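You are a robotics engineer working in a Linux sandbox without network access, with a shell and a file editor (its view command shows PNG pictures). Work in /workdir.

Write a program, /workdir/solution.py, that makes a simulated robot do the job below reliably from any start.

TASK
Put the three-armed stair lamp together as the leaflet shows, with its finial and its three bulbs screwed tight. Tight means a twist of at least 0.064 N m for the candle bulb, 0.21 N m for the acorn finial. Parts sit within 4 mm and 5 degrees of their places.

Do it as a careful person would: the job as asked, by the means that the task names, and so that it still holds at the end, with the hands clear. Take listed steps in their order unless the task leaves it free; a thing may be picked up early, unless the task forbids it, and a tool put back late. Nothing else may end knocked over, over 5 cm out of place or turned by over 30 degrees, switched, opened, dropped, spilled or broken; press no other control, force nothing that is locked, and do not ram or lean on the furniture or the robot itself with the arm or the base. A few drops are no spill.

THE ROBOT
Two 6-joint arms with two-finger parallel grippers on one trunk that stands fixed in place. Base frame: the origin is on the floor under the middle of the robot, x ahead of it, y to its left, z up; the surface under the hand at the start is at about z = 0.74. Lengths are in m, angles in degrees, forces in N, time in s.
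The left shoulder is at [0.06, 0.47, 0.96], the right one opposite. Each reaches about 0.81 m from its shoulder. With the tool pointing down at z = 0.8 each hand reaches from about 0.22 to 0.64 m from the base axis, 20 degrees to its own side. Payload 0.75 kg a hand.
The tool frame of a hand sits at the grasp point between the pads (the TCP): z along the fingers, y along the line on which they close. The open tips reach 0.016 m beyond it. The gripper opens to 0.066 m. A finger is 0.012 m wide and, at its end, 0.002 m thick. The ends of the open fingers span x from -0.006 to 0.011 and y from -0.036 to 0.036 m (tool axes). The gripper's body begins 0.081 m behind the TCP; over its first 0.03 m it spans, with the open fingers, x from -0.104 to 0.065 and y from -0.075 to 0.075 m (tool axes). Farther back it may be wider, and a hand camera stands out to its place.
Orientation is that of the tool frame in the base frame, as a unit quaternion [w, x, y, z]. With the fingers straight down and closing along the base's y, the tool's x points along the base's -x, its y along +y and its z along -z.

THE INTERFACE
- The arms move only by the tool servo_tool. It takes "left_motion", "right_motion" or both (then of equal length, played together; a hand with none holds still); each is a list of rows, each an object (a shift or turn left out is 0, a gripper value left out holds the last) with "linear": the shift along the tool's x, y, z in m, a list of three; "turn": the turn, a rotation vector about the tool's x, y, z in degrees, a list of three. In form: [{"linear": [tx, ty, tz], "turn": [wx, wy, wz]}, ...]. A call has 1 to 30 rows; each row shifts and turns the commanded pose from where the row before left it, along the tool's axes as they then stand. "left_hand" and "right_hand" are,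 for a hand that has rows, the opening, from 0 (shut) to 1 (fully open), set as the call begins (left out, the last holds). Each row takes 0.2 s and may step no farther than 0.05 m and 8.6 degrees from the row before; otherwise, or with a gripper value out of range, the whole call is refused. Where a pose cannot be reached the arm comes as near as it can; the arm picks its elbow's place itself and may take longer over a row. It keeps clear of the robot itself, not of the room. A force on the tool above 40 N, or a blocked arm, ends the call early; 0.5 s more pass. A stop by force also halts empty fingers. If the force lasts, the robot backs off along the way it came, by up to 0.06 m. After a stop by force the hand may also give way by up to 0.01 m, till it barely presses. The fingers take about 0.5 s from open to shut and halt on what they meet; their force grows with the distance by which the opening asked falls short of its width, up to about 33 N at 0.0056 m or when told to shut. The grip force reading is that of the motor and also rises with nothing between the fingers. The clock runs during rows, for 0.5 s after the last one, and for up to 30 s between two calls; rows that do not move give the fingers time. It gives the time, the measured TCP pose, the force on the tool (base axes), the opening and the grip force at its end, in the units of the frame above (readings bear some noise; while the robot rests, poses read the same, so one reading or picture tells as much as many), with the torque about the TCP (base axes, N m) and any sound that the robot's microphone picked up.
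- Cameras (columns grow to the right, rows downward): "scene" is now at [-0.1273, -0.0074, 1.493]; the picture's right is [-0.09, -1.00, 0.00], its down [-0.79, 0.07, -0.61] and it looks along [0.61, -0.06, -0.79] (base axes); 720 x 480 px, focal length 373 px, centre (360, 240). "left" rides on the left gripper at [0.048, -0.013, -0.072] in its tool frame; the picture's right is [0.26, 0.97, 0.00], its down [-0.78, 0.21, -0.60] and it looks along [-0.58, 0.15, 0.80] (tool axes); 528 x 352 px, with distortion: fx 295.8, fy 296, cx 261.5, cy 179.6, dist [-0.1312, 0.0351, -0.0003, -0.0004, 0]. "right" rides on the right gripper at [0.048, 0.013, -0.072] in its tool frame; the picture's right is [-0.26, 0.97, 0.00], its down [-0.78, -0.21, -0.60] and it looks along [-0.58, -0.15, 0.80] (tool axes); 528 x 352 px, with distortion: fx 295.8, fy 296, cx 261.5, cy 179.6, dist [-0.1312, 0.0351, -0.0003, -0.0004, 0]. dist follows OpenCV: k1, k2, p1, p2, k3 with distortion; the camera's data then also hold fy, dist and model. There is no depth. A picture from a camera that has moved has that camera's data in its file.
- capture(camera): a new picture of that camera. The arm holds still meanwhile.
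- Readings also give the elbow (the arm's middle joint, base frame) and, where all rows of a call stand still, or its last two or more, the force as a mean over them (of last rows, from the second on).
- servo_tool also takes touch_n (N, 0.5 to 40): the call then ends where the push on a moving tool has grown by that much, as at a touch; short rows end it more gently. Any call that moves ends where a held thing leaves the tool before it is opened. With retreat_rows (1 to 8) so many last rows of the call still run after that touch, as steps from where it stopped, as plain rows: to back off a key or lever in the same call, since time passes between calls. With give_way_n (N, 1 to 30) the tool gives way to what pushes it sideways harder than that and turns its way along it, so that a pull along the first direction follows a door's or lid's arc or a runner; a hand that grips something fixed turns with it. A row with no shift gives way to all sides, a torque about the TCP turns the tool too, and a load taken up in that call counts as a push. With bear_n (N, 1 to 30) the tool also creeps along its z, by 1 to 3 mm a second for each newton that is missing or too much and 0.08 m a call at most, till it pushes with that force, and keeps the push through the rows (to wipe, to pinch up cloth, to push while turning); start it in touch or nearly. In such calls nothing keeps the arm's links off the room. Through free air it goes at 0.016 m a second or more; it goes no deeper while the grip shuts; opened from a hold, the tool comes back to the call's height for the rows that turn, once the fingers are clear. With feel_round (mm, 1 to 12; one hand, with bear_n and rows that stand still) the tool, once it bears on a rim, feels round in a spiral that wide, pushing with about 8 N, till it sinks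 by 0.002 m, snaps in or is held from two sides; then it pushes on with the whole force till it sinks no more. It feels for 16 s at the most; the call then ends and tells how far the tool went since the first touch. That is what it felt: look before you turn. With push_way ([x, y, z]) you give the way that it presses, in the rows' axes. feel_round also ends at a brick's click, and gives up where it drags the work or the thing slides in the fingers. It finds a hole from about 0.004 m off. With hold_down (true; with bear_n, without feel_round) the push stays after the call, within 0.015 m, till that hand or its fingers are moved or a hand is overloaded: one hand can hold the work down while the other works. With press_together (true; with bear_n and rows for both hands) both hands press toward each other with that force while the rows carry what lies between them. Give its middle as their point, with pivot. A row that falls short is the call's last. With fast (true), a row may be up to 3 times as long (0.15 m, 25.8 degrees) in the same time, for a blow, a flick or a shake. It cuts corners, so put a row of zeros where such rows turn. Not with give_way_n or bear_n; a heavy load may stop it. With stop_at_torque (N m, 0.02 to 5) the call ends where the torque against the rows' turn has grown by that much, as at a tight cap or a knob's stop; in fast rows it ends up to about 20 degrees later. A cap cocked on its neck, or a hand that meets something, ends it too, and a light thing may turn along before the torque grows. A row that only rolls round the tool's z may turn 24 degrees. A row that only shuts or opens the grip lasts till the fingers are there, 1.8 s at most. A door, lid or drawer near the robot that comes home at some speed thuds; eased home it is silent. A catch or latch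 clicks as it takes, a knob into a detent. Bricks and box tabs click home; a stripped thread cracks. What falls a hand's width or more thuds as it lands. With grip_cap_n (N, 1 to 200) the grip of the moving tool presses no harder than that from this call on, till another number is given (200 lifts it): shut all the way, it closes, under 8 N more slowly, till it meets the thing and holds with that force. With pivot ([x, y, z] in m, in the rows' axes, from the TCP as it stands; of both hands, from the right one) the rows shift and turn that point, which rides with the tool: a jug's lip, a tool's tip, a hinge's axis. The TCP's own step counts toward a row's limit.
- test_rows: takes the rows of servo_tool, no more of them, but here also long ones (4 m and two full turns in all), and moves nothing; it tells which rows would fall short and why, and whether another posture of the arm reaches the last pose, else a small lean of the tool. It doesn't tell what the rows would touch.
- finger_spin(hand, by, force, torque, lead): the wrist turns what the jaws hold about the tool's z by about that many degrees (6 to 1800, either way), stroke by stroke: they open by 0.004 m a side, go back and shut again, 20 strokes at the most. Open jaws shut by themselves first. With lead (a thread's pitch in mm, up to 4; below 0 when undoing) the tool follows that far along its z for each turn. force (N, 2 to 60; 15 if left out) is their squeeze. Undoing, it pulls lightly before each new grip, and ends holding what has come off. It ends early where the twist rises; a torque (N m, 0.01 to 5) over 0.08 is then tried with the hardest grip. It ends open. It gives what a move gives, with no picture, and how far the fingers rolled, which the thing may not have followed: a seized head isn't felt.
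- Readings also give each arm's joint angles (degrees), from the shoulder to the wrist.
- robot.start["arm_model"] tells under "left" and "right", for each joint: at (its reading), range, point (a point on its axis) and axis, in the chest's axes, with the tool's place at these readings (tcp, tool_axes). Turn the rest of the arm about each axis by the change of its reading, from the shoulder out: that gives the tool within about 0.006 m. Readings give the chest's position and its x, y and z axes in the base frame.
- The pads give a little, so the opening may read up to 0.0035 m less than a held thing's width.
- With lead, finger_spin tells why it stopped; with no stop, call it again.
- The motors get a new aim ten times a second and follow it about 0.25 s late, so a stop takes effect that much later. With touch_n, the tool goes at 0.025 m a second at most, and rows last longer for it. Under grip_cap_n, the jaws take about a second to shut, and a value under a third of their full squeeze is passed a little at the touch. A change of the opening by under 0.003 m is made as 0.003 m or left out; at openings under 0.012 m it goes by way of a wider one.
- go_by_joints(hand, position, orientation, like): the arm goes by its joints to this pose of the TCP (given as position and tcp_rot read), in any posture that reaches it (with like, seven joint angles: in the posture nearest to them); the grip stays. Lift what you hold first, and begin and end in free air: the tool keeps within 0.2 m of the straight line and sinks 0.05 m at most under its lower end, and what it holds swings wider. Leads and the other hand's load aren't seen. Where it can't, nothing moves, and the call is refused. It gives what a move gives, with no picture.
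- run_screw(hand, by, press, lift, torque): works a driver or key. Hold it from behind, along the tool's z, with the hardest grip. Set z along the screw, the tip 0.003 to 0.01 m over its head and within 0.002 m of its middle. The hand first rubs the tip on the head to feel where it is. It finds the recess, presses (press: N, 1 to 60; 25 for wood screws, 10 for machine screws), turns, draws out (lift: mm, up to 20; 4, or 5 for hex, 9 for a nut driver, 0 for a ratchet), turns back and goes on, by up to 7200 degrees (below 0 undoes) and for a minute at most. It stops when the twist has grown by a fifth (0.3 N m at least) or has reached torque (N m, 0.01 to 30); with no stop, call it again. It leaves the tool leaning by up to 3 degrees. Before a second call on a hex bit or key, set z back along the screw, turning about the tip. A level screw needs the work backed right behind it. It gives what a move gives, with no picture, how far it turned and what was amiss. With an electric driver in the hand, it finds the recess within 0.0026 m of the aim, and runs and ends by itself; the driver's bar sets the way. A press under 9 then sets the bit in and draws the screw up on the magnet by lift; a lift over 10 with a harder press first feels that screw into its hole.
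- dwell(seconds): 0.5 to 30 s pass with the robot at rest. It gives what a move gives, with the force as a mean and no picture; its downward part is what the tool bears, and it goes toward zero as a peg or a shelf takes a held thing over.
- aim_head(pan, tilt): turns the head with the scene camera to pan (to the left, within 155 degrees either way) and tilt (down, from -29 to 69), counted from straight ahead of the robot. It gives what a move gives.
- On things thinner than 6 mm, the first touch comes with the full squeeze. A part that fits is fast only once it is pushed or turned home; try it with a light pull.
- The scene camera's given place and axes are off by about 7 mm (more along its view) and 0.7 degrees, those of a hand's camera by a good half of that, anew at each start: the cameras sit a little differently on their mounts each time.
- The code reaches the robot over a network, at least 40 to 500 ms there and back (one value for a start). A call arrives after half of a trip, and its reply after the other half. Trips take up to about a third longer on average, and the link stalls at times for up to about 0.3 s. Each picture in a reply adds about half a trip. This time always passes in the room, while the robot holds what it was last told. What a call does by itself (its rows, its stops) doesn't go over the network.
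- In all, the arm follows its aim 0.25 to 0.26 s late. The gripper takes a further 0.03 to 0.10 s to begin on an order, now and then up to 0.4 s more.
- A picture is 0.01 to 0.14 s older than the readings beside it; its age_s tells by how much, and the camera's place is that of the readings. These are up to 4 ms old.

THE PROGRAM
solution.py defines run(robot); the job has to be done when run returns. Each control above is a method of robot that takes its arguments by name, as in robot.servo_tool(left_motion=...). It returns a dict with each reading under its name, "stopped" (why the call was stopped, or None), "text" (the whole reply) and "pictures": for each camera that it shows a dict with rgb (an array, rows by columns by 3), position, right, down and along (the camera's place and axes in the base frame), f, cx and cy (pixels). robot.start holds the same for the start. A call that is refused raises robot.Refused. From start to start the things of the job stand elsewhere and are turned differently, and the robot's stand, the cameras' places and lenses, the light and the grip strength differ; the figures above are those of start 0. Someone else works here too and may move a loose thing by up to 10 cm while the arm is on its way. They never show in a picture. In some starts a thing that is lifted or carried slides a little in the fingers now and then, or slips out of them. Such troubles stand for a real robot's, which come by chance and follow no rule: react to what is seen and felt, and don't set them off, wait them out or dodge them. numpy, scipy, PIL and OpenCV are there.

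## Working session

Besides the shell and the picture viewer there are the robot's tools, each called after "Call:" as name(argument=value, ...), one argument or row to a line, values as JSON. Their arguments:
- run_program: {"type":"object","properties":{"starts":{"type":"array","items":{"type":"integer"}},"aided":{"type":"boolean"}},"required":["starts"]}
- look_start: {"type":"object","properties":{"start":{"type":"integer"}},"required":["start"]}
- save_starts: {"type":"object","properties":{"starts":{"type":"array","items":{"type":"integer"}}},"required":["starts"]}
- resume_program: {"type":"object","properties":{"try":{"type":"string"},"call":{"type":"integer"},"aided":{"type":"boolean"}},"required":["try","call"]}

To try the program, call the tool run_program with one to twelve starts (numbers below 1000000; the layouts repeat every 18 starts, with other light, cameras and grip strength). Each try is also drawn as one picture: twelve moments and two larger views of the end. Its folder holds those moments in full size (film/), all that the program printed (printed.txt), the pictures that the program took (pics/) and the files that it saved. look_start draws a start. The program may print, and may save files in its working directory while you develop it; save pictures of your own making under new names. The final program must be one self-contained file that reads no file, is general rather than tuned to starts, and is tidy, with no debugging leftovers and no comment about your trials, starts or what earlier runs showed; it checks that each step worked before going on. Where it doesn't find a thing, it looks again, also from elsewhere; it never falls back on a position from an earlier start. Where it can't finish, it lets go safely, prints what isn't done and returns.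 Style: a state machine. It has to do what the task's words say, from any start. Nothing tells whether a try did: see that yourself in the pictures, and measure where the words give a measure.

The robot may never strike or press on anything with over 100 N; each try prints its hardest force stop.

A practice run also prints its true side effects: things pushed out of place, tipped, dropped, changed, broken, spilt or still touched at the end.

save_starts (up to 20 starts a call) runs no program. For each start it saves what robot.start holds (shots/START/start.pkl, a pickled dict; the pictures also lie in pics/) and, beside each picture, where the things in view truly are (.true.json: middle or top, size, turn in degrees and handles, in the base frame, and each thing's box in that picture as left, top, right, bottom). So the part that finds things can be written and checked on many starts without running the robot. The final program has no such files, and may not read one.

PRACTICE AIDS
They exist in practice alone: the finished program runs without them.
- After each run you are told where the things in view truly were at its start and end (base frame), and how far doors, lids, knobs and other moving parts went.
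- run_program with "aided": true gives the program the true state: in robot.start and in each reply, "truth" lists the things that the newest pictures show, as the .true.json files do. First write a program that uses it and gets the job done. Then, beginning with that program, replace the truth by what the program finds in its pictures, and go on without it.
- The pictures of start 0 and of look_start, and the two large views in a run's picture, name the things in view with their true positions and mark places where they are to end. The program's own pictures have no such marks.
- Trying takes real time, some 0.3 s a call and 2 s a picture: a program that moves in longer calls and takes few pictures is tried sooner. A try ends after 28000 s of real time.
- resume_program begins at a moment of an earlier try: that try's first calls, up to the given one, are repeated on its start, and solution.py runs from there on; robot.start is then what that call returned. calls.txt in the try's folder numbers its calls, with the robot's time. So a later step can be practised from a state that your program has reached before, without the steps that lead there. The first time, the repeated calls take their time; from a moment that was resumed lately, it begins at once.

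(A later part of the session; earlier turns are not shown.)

Call:
run_program(
  starts=[81,82,83,84,85,86,87,88,89,77],
  aided=true,
)

```text
start 81: the program ran to its end; ended at 1669 s after 871 calls; force stops 0; side effects: none; picture: runs/026_start81/film.png
truly, at the start (base frame, m): lamp foot middle [0.498, 0.066, 0.834], turned -100.0 degrees; lamp arm middle [0.444, 0.505, 0.771], turned 42.0 degrees; fluted shade middle [0.526, -0.126, 0.78], turned 11.0 degrees; lamp arm middle [0.47, 0.339, 0.785], turned -16.0 degrees; fluted shade middle [0.422, -0.416, 0.78], turned -81.0 degrees; lamp arm middle [0.448, 0.262, 0.785], turned -16.0 degrees; fluted shade middle [0.691, -0.336, 0.78], turned -44.0 degrees; hub cover middle [0.33, 0.017, 0.754], turned -82.0 degrees; turned column middle [0.608, 0.377, 0.77], turned -19.0 degrees; candle bulb middle [0.631, -0.231, 0.753], turned -69.0 degrees; candle bulb middle [0.376, -0.093, 0.753], turned 72.0 degrees; candle bulb middle [0.522, -0.332, 0.753], turned 49.0 degrees; acorn finial middle [0.314, -0.211, 0.754], turned 9.0 degrees; bulb holder middle [0.44, -0.25, 0.75], turned -90.0 degrees; arm holder middle [0.465, 0.34, 0.757], turned -106.0 degrees; leaflet middle [0.704, 0.03, 0.873], turned -90.0 degrees
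truly, at the end (base frame, m): lamp foot middle [0.341, 0.088, 0.834], turned -110.0 degrees; lamp arm middle [0.327, 0.161, 0.824], turned 101.0 degrees; fluted shade middle [0.259, 0.019, 0.865], turned 35.0 degrees; lamp arm middle [0.285, 0.041, 0.824], turned -140.0 degrees; fluted shade middle [0.443, 0.052, 0.865], turned 155.0 degrees; lamp arm middle [0.411, 0.064, 0.824], turned -19.0 degrees; fluted shade middle [0.321, 0.196, 0.865], turned -66.0 degrees; hub cover middle [0.342, 0.088, 0.842], turned -178.0 degrees; turned column middle [0.342, 0.089, 0.886], turned -73.0 degrees; candle bulb middle [0.258, 0.018, 0.879], turned -59.0 degrees; candle bulb middle [0.444, 0.052, 0.879], turned -71.0 degrees; candle bulb middle [0.32, 0.195, 0.879], turned -146.0 degrees; acorn finial middle [0.341, 0.088, 0.935], turned -126.0 degrees; arm holder middle [0.465, 0.341, 0.757], turned -106.0 degrees; bulb holder middle [0.44, -0.25, 0.75], turned -90.0 degrees
Setback: the left hand was stopped: stopped in row 7 (left hand): the held thing left the tool; the commanded pose is now the measured one.
The lamp is together.

start 82: the program ran to its end; ended at 1156 s after 722 calls; force stops 0; side effects: none; picture: runs/026_start82/film.png
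truly, at the start (base frame, m): lamp foot middle [0.51, 0.002, 0.834], turned 15.0 degrees; lamp arm middle [0.613, 0.447, 0.771], turned 81.0 degrees; fluted shade middle [0.64, -0.414, 0.78], turned 10.0 degrees; lamp arm middle [0.548, 0.281, 0.779], turned -3.0 degrees; fluted shade middle [0.598, -0.155, 0.78], turned 125.0 degrees; lamp arm middle [0.379, 0.46, 0.771], turned -2.0 degrees; fluted shade middle [0.715, -0.272, 0.78], turned -140.0 degrees; hub cover middle [0.397, 0.161, 0.754], turned 4.0 degrees; turned column middle [0.594, 0.137, 0.77], turned 32.0 degrees; candle bulb middle [0.481, -0.384, 0.753], turned -81.0 degrees; candle bulb middle [0.599, -0.316, 0.753], turned 67.0 degrees; candle bulb middle [0.412, -0.248, 0.753], turned -130.0 degrees; acorn finial middle [0.386, 0.032, 0.754], turned -123.0 degrees; bulb holder middle [0.49, -0.25, 0.75], turned -90.0 degrees
truly, at the end (base frame, m): lamp foot middle [0.394, 0.145, 0.834], turned 19.0 degrees; lamp arm middle [0.344, 0.091, 0.825], turned -133.0 degrees; fluted shade middle [0.64, -0.414, 0.78], turned 10.0 degrees; lamp arm middle [0.369, 0.215, 0.825], turned 109.0 degrees; fluted shade middle [0.598, -0.155, 0.78], turned 125.0 degrees; lamp arm middle [0.467, 0.132, 0.825], turned -10.0 degrees; fluted shade middle [0.715, -0.272, 0.78], turned -140.0 degrees; hub cover middle [0.394, 0.145, 0.842], turned 101.0 degrees; turned column middle [0.393, 0.146, 0.886], turned -37.0 degrees; candle bulb middle [0.501, 0.126, 0.886], turned -129.0 degrees; candle bulb middle [0.321, 0.065, 0.879], turned -62.0 degrees; candle bulb middle [0.358, 0.248, 0.879], turned -138.0 degrees; acorn finial middle [0.394, 0.145, 0.935], turned 121.0 degrees; arm holder middle [0.511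, 0.338, 0.757], turned -90.0 degrees; bulb holder middle [0.49, -0.25, 0.75], turned -90.0 degrees
Setback: the left hand was stopped: stopped in row 6 (left hand): the held thing left the tool; the commanded pose is now the measured one.
Setback: no hand reaches the bulb in its seat.
Setback: no hand reaches the bulb in its seat.
Setback: no hand reaches the bulb in its seat.
Setback: no hand reaches the bulb in its seat.
Setback: no hand reaches the bulb in its seat.
Setback: no hand reaches the bulb in its seat.
Setback: no hand reaches the bulb in its seat.
Not done: shade, shade, shade, bulb.

start 83: the program ran to its end; ended at 1597 s after 949 calls; force stops 0; side effects: none; picture: runs/026_start83/film.png
truly, at the start (base frame, m): lamp foot middle [0.413, 0.089, 0.834], turned 88.0 degrees; lamp arm middle [0.495, 0.467, 0.763], turned -72.0 degrees; fluted shade middle [0.358, -0.08, 0.78], turned 3.0 degrees; lamp arm middle [0.507, 0.318, 0.785], turned -1.0 degrees; fluted shade middle [0.554, -0.215, 0.78], turned 153.0 degrees; lamp arm middle [0.505, 0.238, 0.785], turned -1.0 degrees; fluted shade middle [0.348, -0.42, 0.78], turned 53.0 degrees; hub cover middle [0.353, 0.274, 0.754], turned -93.0 degrees; turned column middle [0.294, 0.093, 0.77], turned -70.0 degrees; candle bulb middle [0.484, -0.02, 0.753], turned -102.0 degrees; candle bulb middle [0.457, -0.069, 0.753], turned 138.0 degrees; candle bulb middle [0.735, -0.26, 0.753], turned 132.0 degrees; acorn finial middle [0.355, -0.202, 0.754], turned 28.0 degrees; bulb holder middle [0.44, -0.25, 0.75], turned -90.0 degrees; arm holder middle [0.501, 0.318, 0.757], turned -91.0 degrees; leaflet middle [0.688, 0.058, 0.873], turned -90.0 degrees
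truly, at the end (base frame, m): lamp foot middle [0.325, 0.121, 0.834], turned 82.0 degrees; lamp arm middle [0.352, 0.053, 0.825], turned -68.0 degrees; fluted shade middle [0.358, -0.08, 0.78], turned 3.0 degrees; lamp arm middle [0.369, 0.18, 0.825], turned 53.0 degrees; fluted shade middle [0.49, -0.065, 0.78], turned -106.0 degrees; lamp arm middle [0.252, 0.132, 0.825], turned 171.0 degrees; fluted shade middle [0.348, -0.42, 0.78], turned 53.0 degrees; hub cover middle [0.325, 0.121, 0.842], turned -118.0 degrees; turned column middle [0.325, 0.122, 0.886], turned -45.0 degrees; candle bulb middle [0.365, 0.02, 0.879], turned -26.0 degrees; candle bulb middle [0.39, 0.208, 0.879], turned 1.0 degrees; candle bulb middle [0.217, 0.137, 0.879], turned -112.0 degrees; acorn finial middle [0.325, 0.121, 0.935], turned 127.0 degrees; arm holder middle [0.501, 0.319, 0.757], turned -92.0 degrees; bulb holder middle [0.44, -0.25, 0.75], turned -90.0 degrees
Setback: no free way for the left hand.
Setback: the column does not show in the fingers as it should.
Setback: the shade does not show in the fingers as it should.
Setback: the shade does not show in the fingers as it should.
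Setback: the shade does not show in the fingers as it should.
Setback: the shade does not show in the fingers as it should.
Setback: the shade does not show in the fingers as it should.
Setback: the shade does not show in the fingers as it should.
Not done: shade, shade, shade.

start 84: the program ran to its end; ended at 608 s after 334 calls; force stops 0; side effects: none; picture: runs/026_start84/film.png
truly, at the start (base frame, m): lamp foot middle [0.413, 0.08, 0.834], turned 115.0 degrees; lamp arm middle [0.428, 0.544, 0.771], turned -140.0 degrees; fluted shade middle [0.259, -0.119, 0.78], turned -97.0 degrees; lamp arm middle [0.437, 0.368, 0.785], turned -6.0 degrees; fluted shade middle [0.583, -0.216, 0.78], turned -152.0 degrees; lamp arm middle [0.538, 0.481, 0.771], turned -85.0 degrees; fluted shade middle [0.288, -0.267, 0.78], turned 153.0 degrees; hub cover middle [0.286, 0.348, 0.754], turned -104.0 degrees; turned column middle [0.278, 0.246, 0.77], turned 36.0 degrees; candle bulb middle [0.51, -0.362, 0.753], turned -180.0 degrees; candle bulb middle [0.264, -0.004, 0.753], turned 108.0 degrees; candle bulb middle [0.487, -0.231, 0.753], turned 167.0 degrees; acorn finial middle [0.352, -0.362, 0.754], turned -91.0 degrees; bulb holder middle [0.39, -0.2, 0.75], turned -90.0 degrees; leaflet middle [0.641, 0.078, 0.873], turned -92.0 degrees; arm holder middle [0.431, 0.369, 0.757], turned -96.0 degrees
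truly, at the end (base frame, m): lamp foot middle [0.308, 0.081, 0.834], turned 112.0 degrees; lamp arm middle [0.448, 0.532, 0.762], turned -128.0 degrees; fluted shade middle [0.259, -0.119, 0.78], turned -97.0 degrees; lamp arm middle [0.239, 0.053, 0.823], turned -158.0 degrees; fluted shade middle [0.583, -0.216, 0.78], turned -152.0 degrees; lamp arm middle [0.318, 0.154, 0.823], turned 82.0 degrees; fluted shade middle [0.288, -0.267, 0.78], turned 153.0 degrees; hub cover middle [0.286, 0.348, 0.754], turned -104.0 degrees; turned column middle [0.278, 0.246, 0.77], turned 36.0 degrees; candle bulb middle [0.51, -0.362, 0.753], turned -180.0 degrees; candle bulb middle [0.472, -0.12, 0.753], turned 69.0 degrees; candle bulb middle [0.487, -0.231, 0.753], turned 167.0 degrees; acorn finial middle [0.352, -0.362, 0.754], turned -91.0 degrees; arm holder middle [0.431, 0.369, 0.757], turned -96.0 degrees; bulb holder middle [0.39, -0.2, 0.75], turned -90.0 degrees
Setback: the arm cannot be set down as it is held.
Setback: the arm cannot be set down as it is held.
Setback: the arm cannot be set down as it is held.
Setback: the arm cannot be set down as it is held.
Setback: the arm cannot be set down as it is held.
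Setback: the arm cannot be set down as it is held.
Setback: the arm cannot be set down as it is held.
Setback: the arm cannot be set down as it is held.
Not done: shade, shade, shade, arm, cover, bulb, bulb, bulb, column, finial.

start 85: the program ran to its end; ended at 2150 s after 1212 calls; force stops 0; side effects: none; picture: runs/026_start85/film.png
truly, at the start (base frame, m): lamp foot middle [0.487, 0.113, 0.834], turned -99.0 degrees; lamp arm middle [0.561, 0.499, 0.779], turned -92.0 degrees; fluted shade middle [0.335, 0.03, 0.78], turned -22.0 degrees; lamp arm middle [0.352, 0.285, 0.771], turned -129.0 degrees; fluted shade middle [0.329, -0.257, 0.78], turned 63.0 degrees; lamp arm middle [0.521, 0.279, 0.779], turned 4.0 degrees; fluted shade middle [0.555, -0.056, 0.78], turned -90.0 degrees; hub cover middle [0.311, 0.136, 0.754], turned -87.0 degrees; turned column middle [0.35, 0.422, 0.77], turned 72.0 degrees; candle bulb middle [0.465, -0.038, 0.753], turned 172.0 degrees; candle bulb middle [0.343, -0.072, 0.753], turned -15.0 degrees; candle bulb middle [0.343, -0.155, 0.753], turned -65.0 degrees; acorn finial middle [0.456, -0.387, 0.754], turned -22.0 degrees; bulb holder middle [0.44, -0.2, 0.75], turned -90.0 degrees; arm holder middle [0.503, 0.386, 0.757], turned -83.0 degrees; leaflet middle [0.704, 0.08, 0.873], turned -90.0 degrees
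truly, at the end (base frame, m): lamp foot middle [0.383, 0.119, 0.834], turned -98.0 degrees; lamp arm middle [0.337, 0.061, 0.824], turned -129.0 degrees; fluted shade middle [0.342, 0.219, 0.865], turned -60.0 degrees; lamp arm middle [0.456, 0.107, 0.824], turned -9.0 degrees; fluted shade middle [0.491, 0.102, 0.865], turned -118.0 degrees; lamp arm middle [0.355, 0.187, 0.824], turned 113.0 degrees; fluted shade middle [0.315, 0.032, 0.865], turned -100.0 degrees; hub cover middle [0.383, 0.118, 0.842], turned -136.0 degrees; turned column middle [0.383, 0.119, 0.886], turned 31.0 degrees; candle bulb middle [0.315, 0.034, 0.879], turned -13.0 degrees; candle bulb middle [0.341, 0.22, 0.879], turned 53.0 degrees; candle bulb middle [0.491, 0.101, 0.879], turned -128.0 degrees; acorn finial middle [0.383, 0.119, 0.935], turned -174.0 degrees; arm holder middle [0.503, 0.383, 0.757], turned -83.0 degrees; bulb holder middle [0.441, -0.2, 0.75], turned -90.0 degrees
Setback: the left hand was stopped: stopped in row 7 (left hand): the held thing left the tool; the commanded pose is now the measured one.
Setback: the arm is not where it was.
Setback: the arm is not where it was.
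Setback: the fingers did not close on the arm as they should.
Setback: the shade cannot be set down as it is held.
Setback: the shade cannot be set down as it is held.
The lamp is together.

start 86: the program ran to its end; ended at 1876 s after 1111 calls; force stops 0; side effects: none; picture: runs/026_start86/film.png
truly, at the start (base frame, m): lamp foot middle [0.476, -0.004, 0.834], turned 156.0 degrees; lamp arm middle [0.522, 0.422, 0.771], turned 166.0 degrees; fluted shade middle [0.524, -0.15, 0.78], turned -123.0 degrees; lamp arm middle [0.514, 0.291, 0.785], turned -3.0 degrees; fluted shade middle [0.523, -0.308, 0.78], turned -3.0 degrees; lamp arm middle [0.519, 0.201, 0.765], turned 133.0 degrees; fluted shade middle [0.346, -0.181, 0.78], turned -178.0 degrees; hub cover middle [0.348, 0.252, 0.754], turned 81.0 degrees; turned column middle [0.329, 0.427, 0.77], turned 95.0 degrees; candle bulb middle [0.72, -0.294, 0.753], turned -75.0 degrees; candle bulb middle [0.315, 0.061, 0.753], turned -146.0 degrees; candle bulb middle [0.333, -0.331, 0.753], turned 114.0 degrees; acorn finial middle [0.585, -0.228, 0.754], turned -31.0 degrees; bulb holder middle [0.44, -0.25, 0.75], turned -90.0 degrees; arm holder middle [0.509, 0.291, 0.757], turned -93.0 degrees
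truly, at the end (base frame, m): lamp foot middle [0.341, 0.058, 0.834], turned 148.0 degrees; lamp arm middle [0.307, 0.124, 0.824], turned 117.0 degrees; fluted shade middle [0.45, 0.057, 0.865], turned -144.0 degrees; lamp arm middle [0.303, -0.005, 0.824], turned -121.0 degrees; fluted shade middle [0.285, -0.035, 0.865], turned 55.0 degrees; fluted shade middle [0.292, 0.156, 0.865], turned 58.0 degrees; hub cover middle [0.341, 0.058, 0.842], turned 6.0 degrees; turned column middle [0.341, 0.058, 0.886], turned 49.0 degrees; candle bulb middle [0.292, 0.156, 0.879], turned 151.0 degrees; candle bulb middle [0.285, -0.035, 0.879], turned -127.0 degrees; candle bulb middle [0.45, 0.057, 0.879], turned -97.0 degrees; acorn finial middle [0.341, 0.058, 0.935], turned 105.0 degrees; bulb holder middle [0.44, -0.25, 0.75], turned -90.0 degrees; arm holder middle [0.509, 0.29, 0.757], turned -93.0 degrees
Setback: the left hand has run into something.
Setback: the left hand has run into something.
Setback: the left hand was stopped: stopped in row 7 (left hand): the held thing left the tool; the commanded pose is now the measured one.
Setback: the right arm did not get where it was sent: stopped (right hand): the held thing left the tool; the commanded pose is now the measured one.
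The lamp is together.

start 87: the program ran to its end; ended at 1873 s after 1194 calls; force stops 0; side effects: none; picture: runs/026_start87/film.png
truly, at the start (base frame, m): lamp foot middle [0.446, 0.074, 0.834], turned 4.0 degrees; lamp arm middle [0.316, 0.454, 0.771], turned -10.0 degrees; fluted shade middle [0.308, -0.09, 0.78], turned 114.0 degrees; lamp arm middle [0.45, 0.342, 0.785], turned 0.0 degrees; fluted shade middle [0.267, -0.307, 0.78], turned -42.0 degrees; lamp arm middle [0.453, 0.17, 0.759], turned 174.0 degrees; fluted shade middle [0.623, -0.351, 0.78], turned 56.0 degrees; hub cover middle [0.268, 0.2, 0.754], turned -171.0 degrees; turned column middle [0.456, 0.567, 0.77], turned 90.0 degrees; candle bulb middle [0.45, -0.046, 0.753], turned -109.0 degrees; candle bulb middle [0.579, -0.201, 0.753], turned -20.0 degrees; candle bulb middle [0.41, -0.374, 0.753], turned -109.0 degrees; acorn finial middle [0.382, -0.046, 0.754], turned -99.0 degrees; bulb holder middle [0.39, -0.2, 0.75], turned -90.0 degrees; arm holder middle [0.444, 0.342, 0.757], turned -90.0 degrees; leaflet middle [0.654, 0.08, 0.873], turned -90.0 degrees
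truly, at the end (base frame, m): lamp foot middle [0.312, 0.09, 0.834], turned -5.0 degrees; lamp arm middle [0.245, 0.058, 0.824], turned -154.0 degrees; fluted shade middle [0.214, 0.042, 0.865], turned 5.0 degrees; lamp arm middle [0.318, 0.164, 0.824], turned 84.0 degrees; fluted shade middle [0.401, 0.028, 0.865], turned -165.0 degrees; lamp arm middle [0.372, 0.048, 0.824], turned -35.0 degrees; fluted shade middle [0.322, 0.199, 0.865], turned -118.0 degrees; hub cover middle [0.312, 0.09, 0.842], turned 91.0 degrees; turned column middle [0.312, 0.09, 0.886], turned 15.0 degrees; candle bulb middle [0.401, 0.027, 0.879], turned -72.0 degrees; candle bulb middle [0.322, 0.199, 0.879], turned 50.0 degrees; candle bulb middle [0.213, 0.042, 0.879], turned -173.0 degrees; acorn finial middle [0.312, 0.09, 0.935], turned -143.0 degrees; arm holder middle [0.439, 0.342, 0.757], turned -92.0 degrees; bulb holder middle [0.39, -0.2, 0.75], turned -90.0 degrees
Setback: the arm cannot be set down as it is held.
Setback: the arm cannot be set down as it is held.
Setback: the cover does not sit in its place.
The lamp is together.

start 88: the program ran to its end; ended at 1721 s after 1061 calls; force stops 0; side effects: none; picture: runs/026_start88/film.png
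truly, at the start (base frame, m): lamp foot middle [0.47, 0.019, 0.834], turned -4.0 degrees; lamp arm middle [0.487, 0.461, 0.771], turned 104.0 degrees; fluted shade middle [0.349, -0.119, 0.78], turned -75.0 degrees; lamp arm middle [0.533, 0.263, 0.779], turned 64.0 degrees; fluted shade middle [0.584, -0.273, 0.78], turned -172.0 degrees; lamp arm middle [0.363, 0.443, 0.771], turned 21.0 degrees; fluted shade middle [0.383, -0.4, 0.78], turned -89.0 degrees; hub cover middle [0.335, 0.265, 0.754], turned -157.0 degrees; turned column middle [0.299, 0.102, 0.77], turned 32.0 degrees; candle bulb middle [0.648, -0.394, 0.753], turned 136.0 degrees; candle bulb middle [0.549, -0.156, 0.753], turned -31.0 degrees; candle bulb middle [0.31, -0.277, 0.753], turned 93.0 degrees; acorn finial middle [0.333, 0.0, 0.754], turned 106.0 degrees; bulb holder middle [0.44, -0.25, 0.75], turned -90.0 degrees; arm holder middle [0.489, 0.3, 0.757], turned -90.0 degrees
truly, at the end (base frame, m): lamp foot middle [0.344, 0.129, 0.834], turned 2.0 degrees; lamp arm middle [0.41, 0.095, 0.824], turned -28.0 degrees; fluted shade middle [0.344, 0.239, 0.865], turned 87.0 degrees; lamp arm middle [0.281, 0.092, 0.824], turned -150.0 degrees; fluted shade middle [0.441, 0.078, 0.865], turned -64.0 degrees; lamp arm middle [0.344, 0.203, 0.824], turned 90.0 degrees; fluted shade middle [0.251, 0.075, 0.865], turned 120.0 degrees; hub cover middle [0.345, 0.129, 0.842], turned 126.0 degrees; turned column middle [0.345, 0.129, 0.886], turned -40.0 degrees; candle bulb middle [0.25, 0.074, 0.879], turned -132.0 degrees; candle bulb middle [0.344, 0.238, 0.879], turned 40.0 degrees; candle bulb middle [0.441, 0.078, 0.879], turned -81.0 degrees; acorn finial middle [0.344, 0.129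, 0.935], turned -146.0 degrees; arm holder middle [0.489, 0.3, 0.757], turned -90.0 degrees; bulb holder middle [0.44, -0.25, 0.75], turned -90.0 degrees
Setback: the right hand was stopped: stopped in row 5 (right hand): the held thing left the tool; the commanded pose is now the measured one.
Setback: the finial does not show in the fingers as it should.
Setback: the finial does not show in the fingers as it should.
Setback: the finial does not show in the fingers as it should.
Setback: the finial does not show in the fingers as it should.
Setback: the finial does not show in the fingers as it should.
Setback: the finial does not show in the fingers as it should.
The lamp is together.

start 89: the program ran to its end; ended at 2070 s after 1145 calls; force stops 0; side effects: none; picture: runs/026_start89/film.png
truly, at the start (base frame, m): lamp foot middle [0.381, -0.095, 0.834], turned -90.0 degrees; lamp arm middle [0.493, 0.416, 0.771], turned -13.0 degrees; fluted shade middle [0.507, -0.127, 0.78], turned -63.0 degrees; lamp arm middle [0.49, 0.043, 0.771], turned -171.0 degrees; fluted shade middle [0.709, -0.311, 0.78], turned -50.0 degrees; lamp arm middle [0.481, 0.188, 0.785], turned -1.0 degrees; fluted shade middle [0.558, -0.33, 0.78], turned 129.0 degrees; hub cover middle [0.33, 0.073, 0.754], turned 82.0 degrees; turned column middle [0.33, 0.163, 0.77], turned 176.0 degrees; candle bulb middle [0.329, -0.298, 0.753], turned -87.0 degrees; candle bulb middle [0.6, -0.428, 0.753], turned 126.0 degrees; candle bulb middle [0.368, -0.409, 0.753], turned 139.0 degrees; acorn finial middle [0.325, -0.207, 0.754], turned -93.0 degrees; bulb holder middle [0.44, -0.3, 0.75], turned -90.0 degrees; leaflet middle [0.678, 0.019, 0.873], turned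 -93.0 degrees; arm holder middle [0.477, 0.268, 0.757], turned -91.0 degrees
truly, at the end (base frame, m): lamp foot middle [0.328, 0.057, 0.834], turned -96.0 degrees; lamp arm middle [0.284, -0.003, 0.824], turned -126.0 degrees; fluted shade middle [0.263, -0.032, 0.865], turned -41.0 degrees; lamp arm middle [0.402, 0.051, 0.824], turned -4.0 degrees; fluted shade middle [0.437, 0.048, 0.865], turned -11.0 degrees; lamp arm middle [0.299, 0.125, 0.824], turned 113.0 degrees; fluted shade middle [0.285, 0.157, 0.865], turned 62.0 degrees; hub cover middle [0.328, 0.057, 0.842], turned 104.0 degrees; turned column middle [0.329, 0.056, 0.886], turned 167.0 degrees; candle bulb middle [0.285, 0.157, 0.879], turned -114.0 degrees; candle bulb middle [0.264, -0.031, 0.879], turned -35.0 degrees; candle bulb middle [0.437, 0.049, 0.879], turned -114.0 degrees; acorn finial middle [0.328, 0.057, 0.935], turned -126.0 degrees; bulb holder middle [0.44, -0.3, 0.75], turned -90.0 degrees; arm holder middle [0.477, 0.269, 0.757], turned -91.0 degrees
Setback: the arm cannot be set down as it is held.
Setback: the arm cannot be set down as it is held.
Setback: the bulb does not sit in its place.
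Setback: the shade does not find its way in.
The lamp is together.

start 77: the program ran to its end; ended at 1751 s after 1080 calls; force stops 0; side effects: none; picture: runs/026_start77/film.png
truly, at the start (base frame, m): lamp foot middle [0.506, 0.113, 0.834], turned 178.0 degrees; lamp arm middle [0.343, 0.5, 0.771], turned -71.0 degrees; fluted shade middle [0.553, -0.227, 0.78], turned 77.0 degrees; lamp arm middle [0.493, 0.5, 0.771], turned 180.0 degrees; fluted shade middle [0.335, -0.338, 0.78], turned -90.0 degrees; lamp arm middle [0.359, 0.277, 0.771], turned 90.0 degrees; fluted shade middle [0.665, -0.246, 0.78], turned -138.0 degrees; hub cover middle [0.321, 0.147, 0.754], turned 170.0 degrees; turned column middle [0.389, 0.369, 0.77], turned 85.0 degrees; candle bulb middle [0.348, -0.245, 0.753], turned 157.0 degrees; candle bulb middle [0.409, -0.022, 0.753], turned 159.0 degrees; candle bulb middle [0.554, -0.358, 0.753], turned 33.0 degrees; acorn finial middle [0.318, -0.099, 0.754], turned 56.0 degrees; bulb holder middle [0.44, -0.2, 0.75], turned -90.0 degrees; arm holder middle [0.489, 0.35, 0.757], turned -90.0 degrees; leaflet middle [0.701, 0.109, 0.873], turned -90.0 degrees
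truly, at the end (base frame, m): lamp foot middle [0.344, 0.138, 0.834], turned -172.0 degrees; lamp arm middle [0.275, 0.164, 0.824], turned 160.0 degrees; fluted shade middle [0.241, 0.176, 0.865], turned -138.0 degrees; lamp arm middle [0.354, 0.065, 0.824], turned -82.0 degrees; fluted shade middle [0.359, 0.031, 0.865], turned 98.0 degrees; lamp arm middle [0.402, 0.183, 0.824], turned 37.0 degrees; fluted shade middle [0.431, 0.204, 0.865], turned 172.0 degrees; hub cover middle [0.344, 0.138, 0.842], turned -180.0 degrees; turned column middle [0.344, 0.138, 0.886], turned 49.0 degrees; candle bulb middle [0.43, 0.204, 0.879], turned 34.0 degrees; candle bulb middle [0.359, 0.03, 0.879], turned -43.0 degrees; candle bulb middle [0.241, 0.177, 0.879], turned -89.0 degrees; acorn finial middle [0.344, 0.138, 0.935], turned 143.0 degrees; arm holder middle [0.487, 0.35, 0.757], turned -89.0 degrees; bulb holder middle [0.44, -0.2, 0.75], turned -90.0 degrees
Setback: the arm cannot be set down as it is held.
Setback: the arm cannot be set down as it is held.
Setback: the fingers did not close on the shade as they should.
Setback: the fingers did not close on the shade as they should.
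The lamp is together.
```

```bash
cd /workdir && wc -l src/*.py && ls runs 2>/dev/null | tail -15; ls
```

```text
   163 src/a_math.py
    63 src/b_arm.py
   237 src/c_solid.py
   173 src/d_parts.py
   305 src/e_view.py
   170 src/f_belief.py
   262 src/g_hand.py
   335 src/h_world.py
   128 src/i_find.py
   321 src/j_plan.py
   521 src/k_carry.py
   299 src/l_job.py
  2977 total
024_start79
024_start80
025_start76
025_start77
025_start78
026_start77
026_start81
026_start82
026_start83
026_start84
026_start85
026_start86
026_start87
026_start88
026_start89
build.sh
dev
exp
pics
runs
shots
solution.py
src
start0
tmp
```

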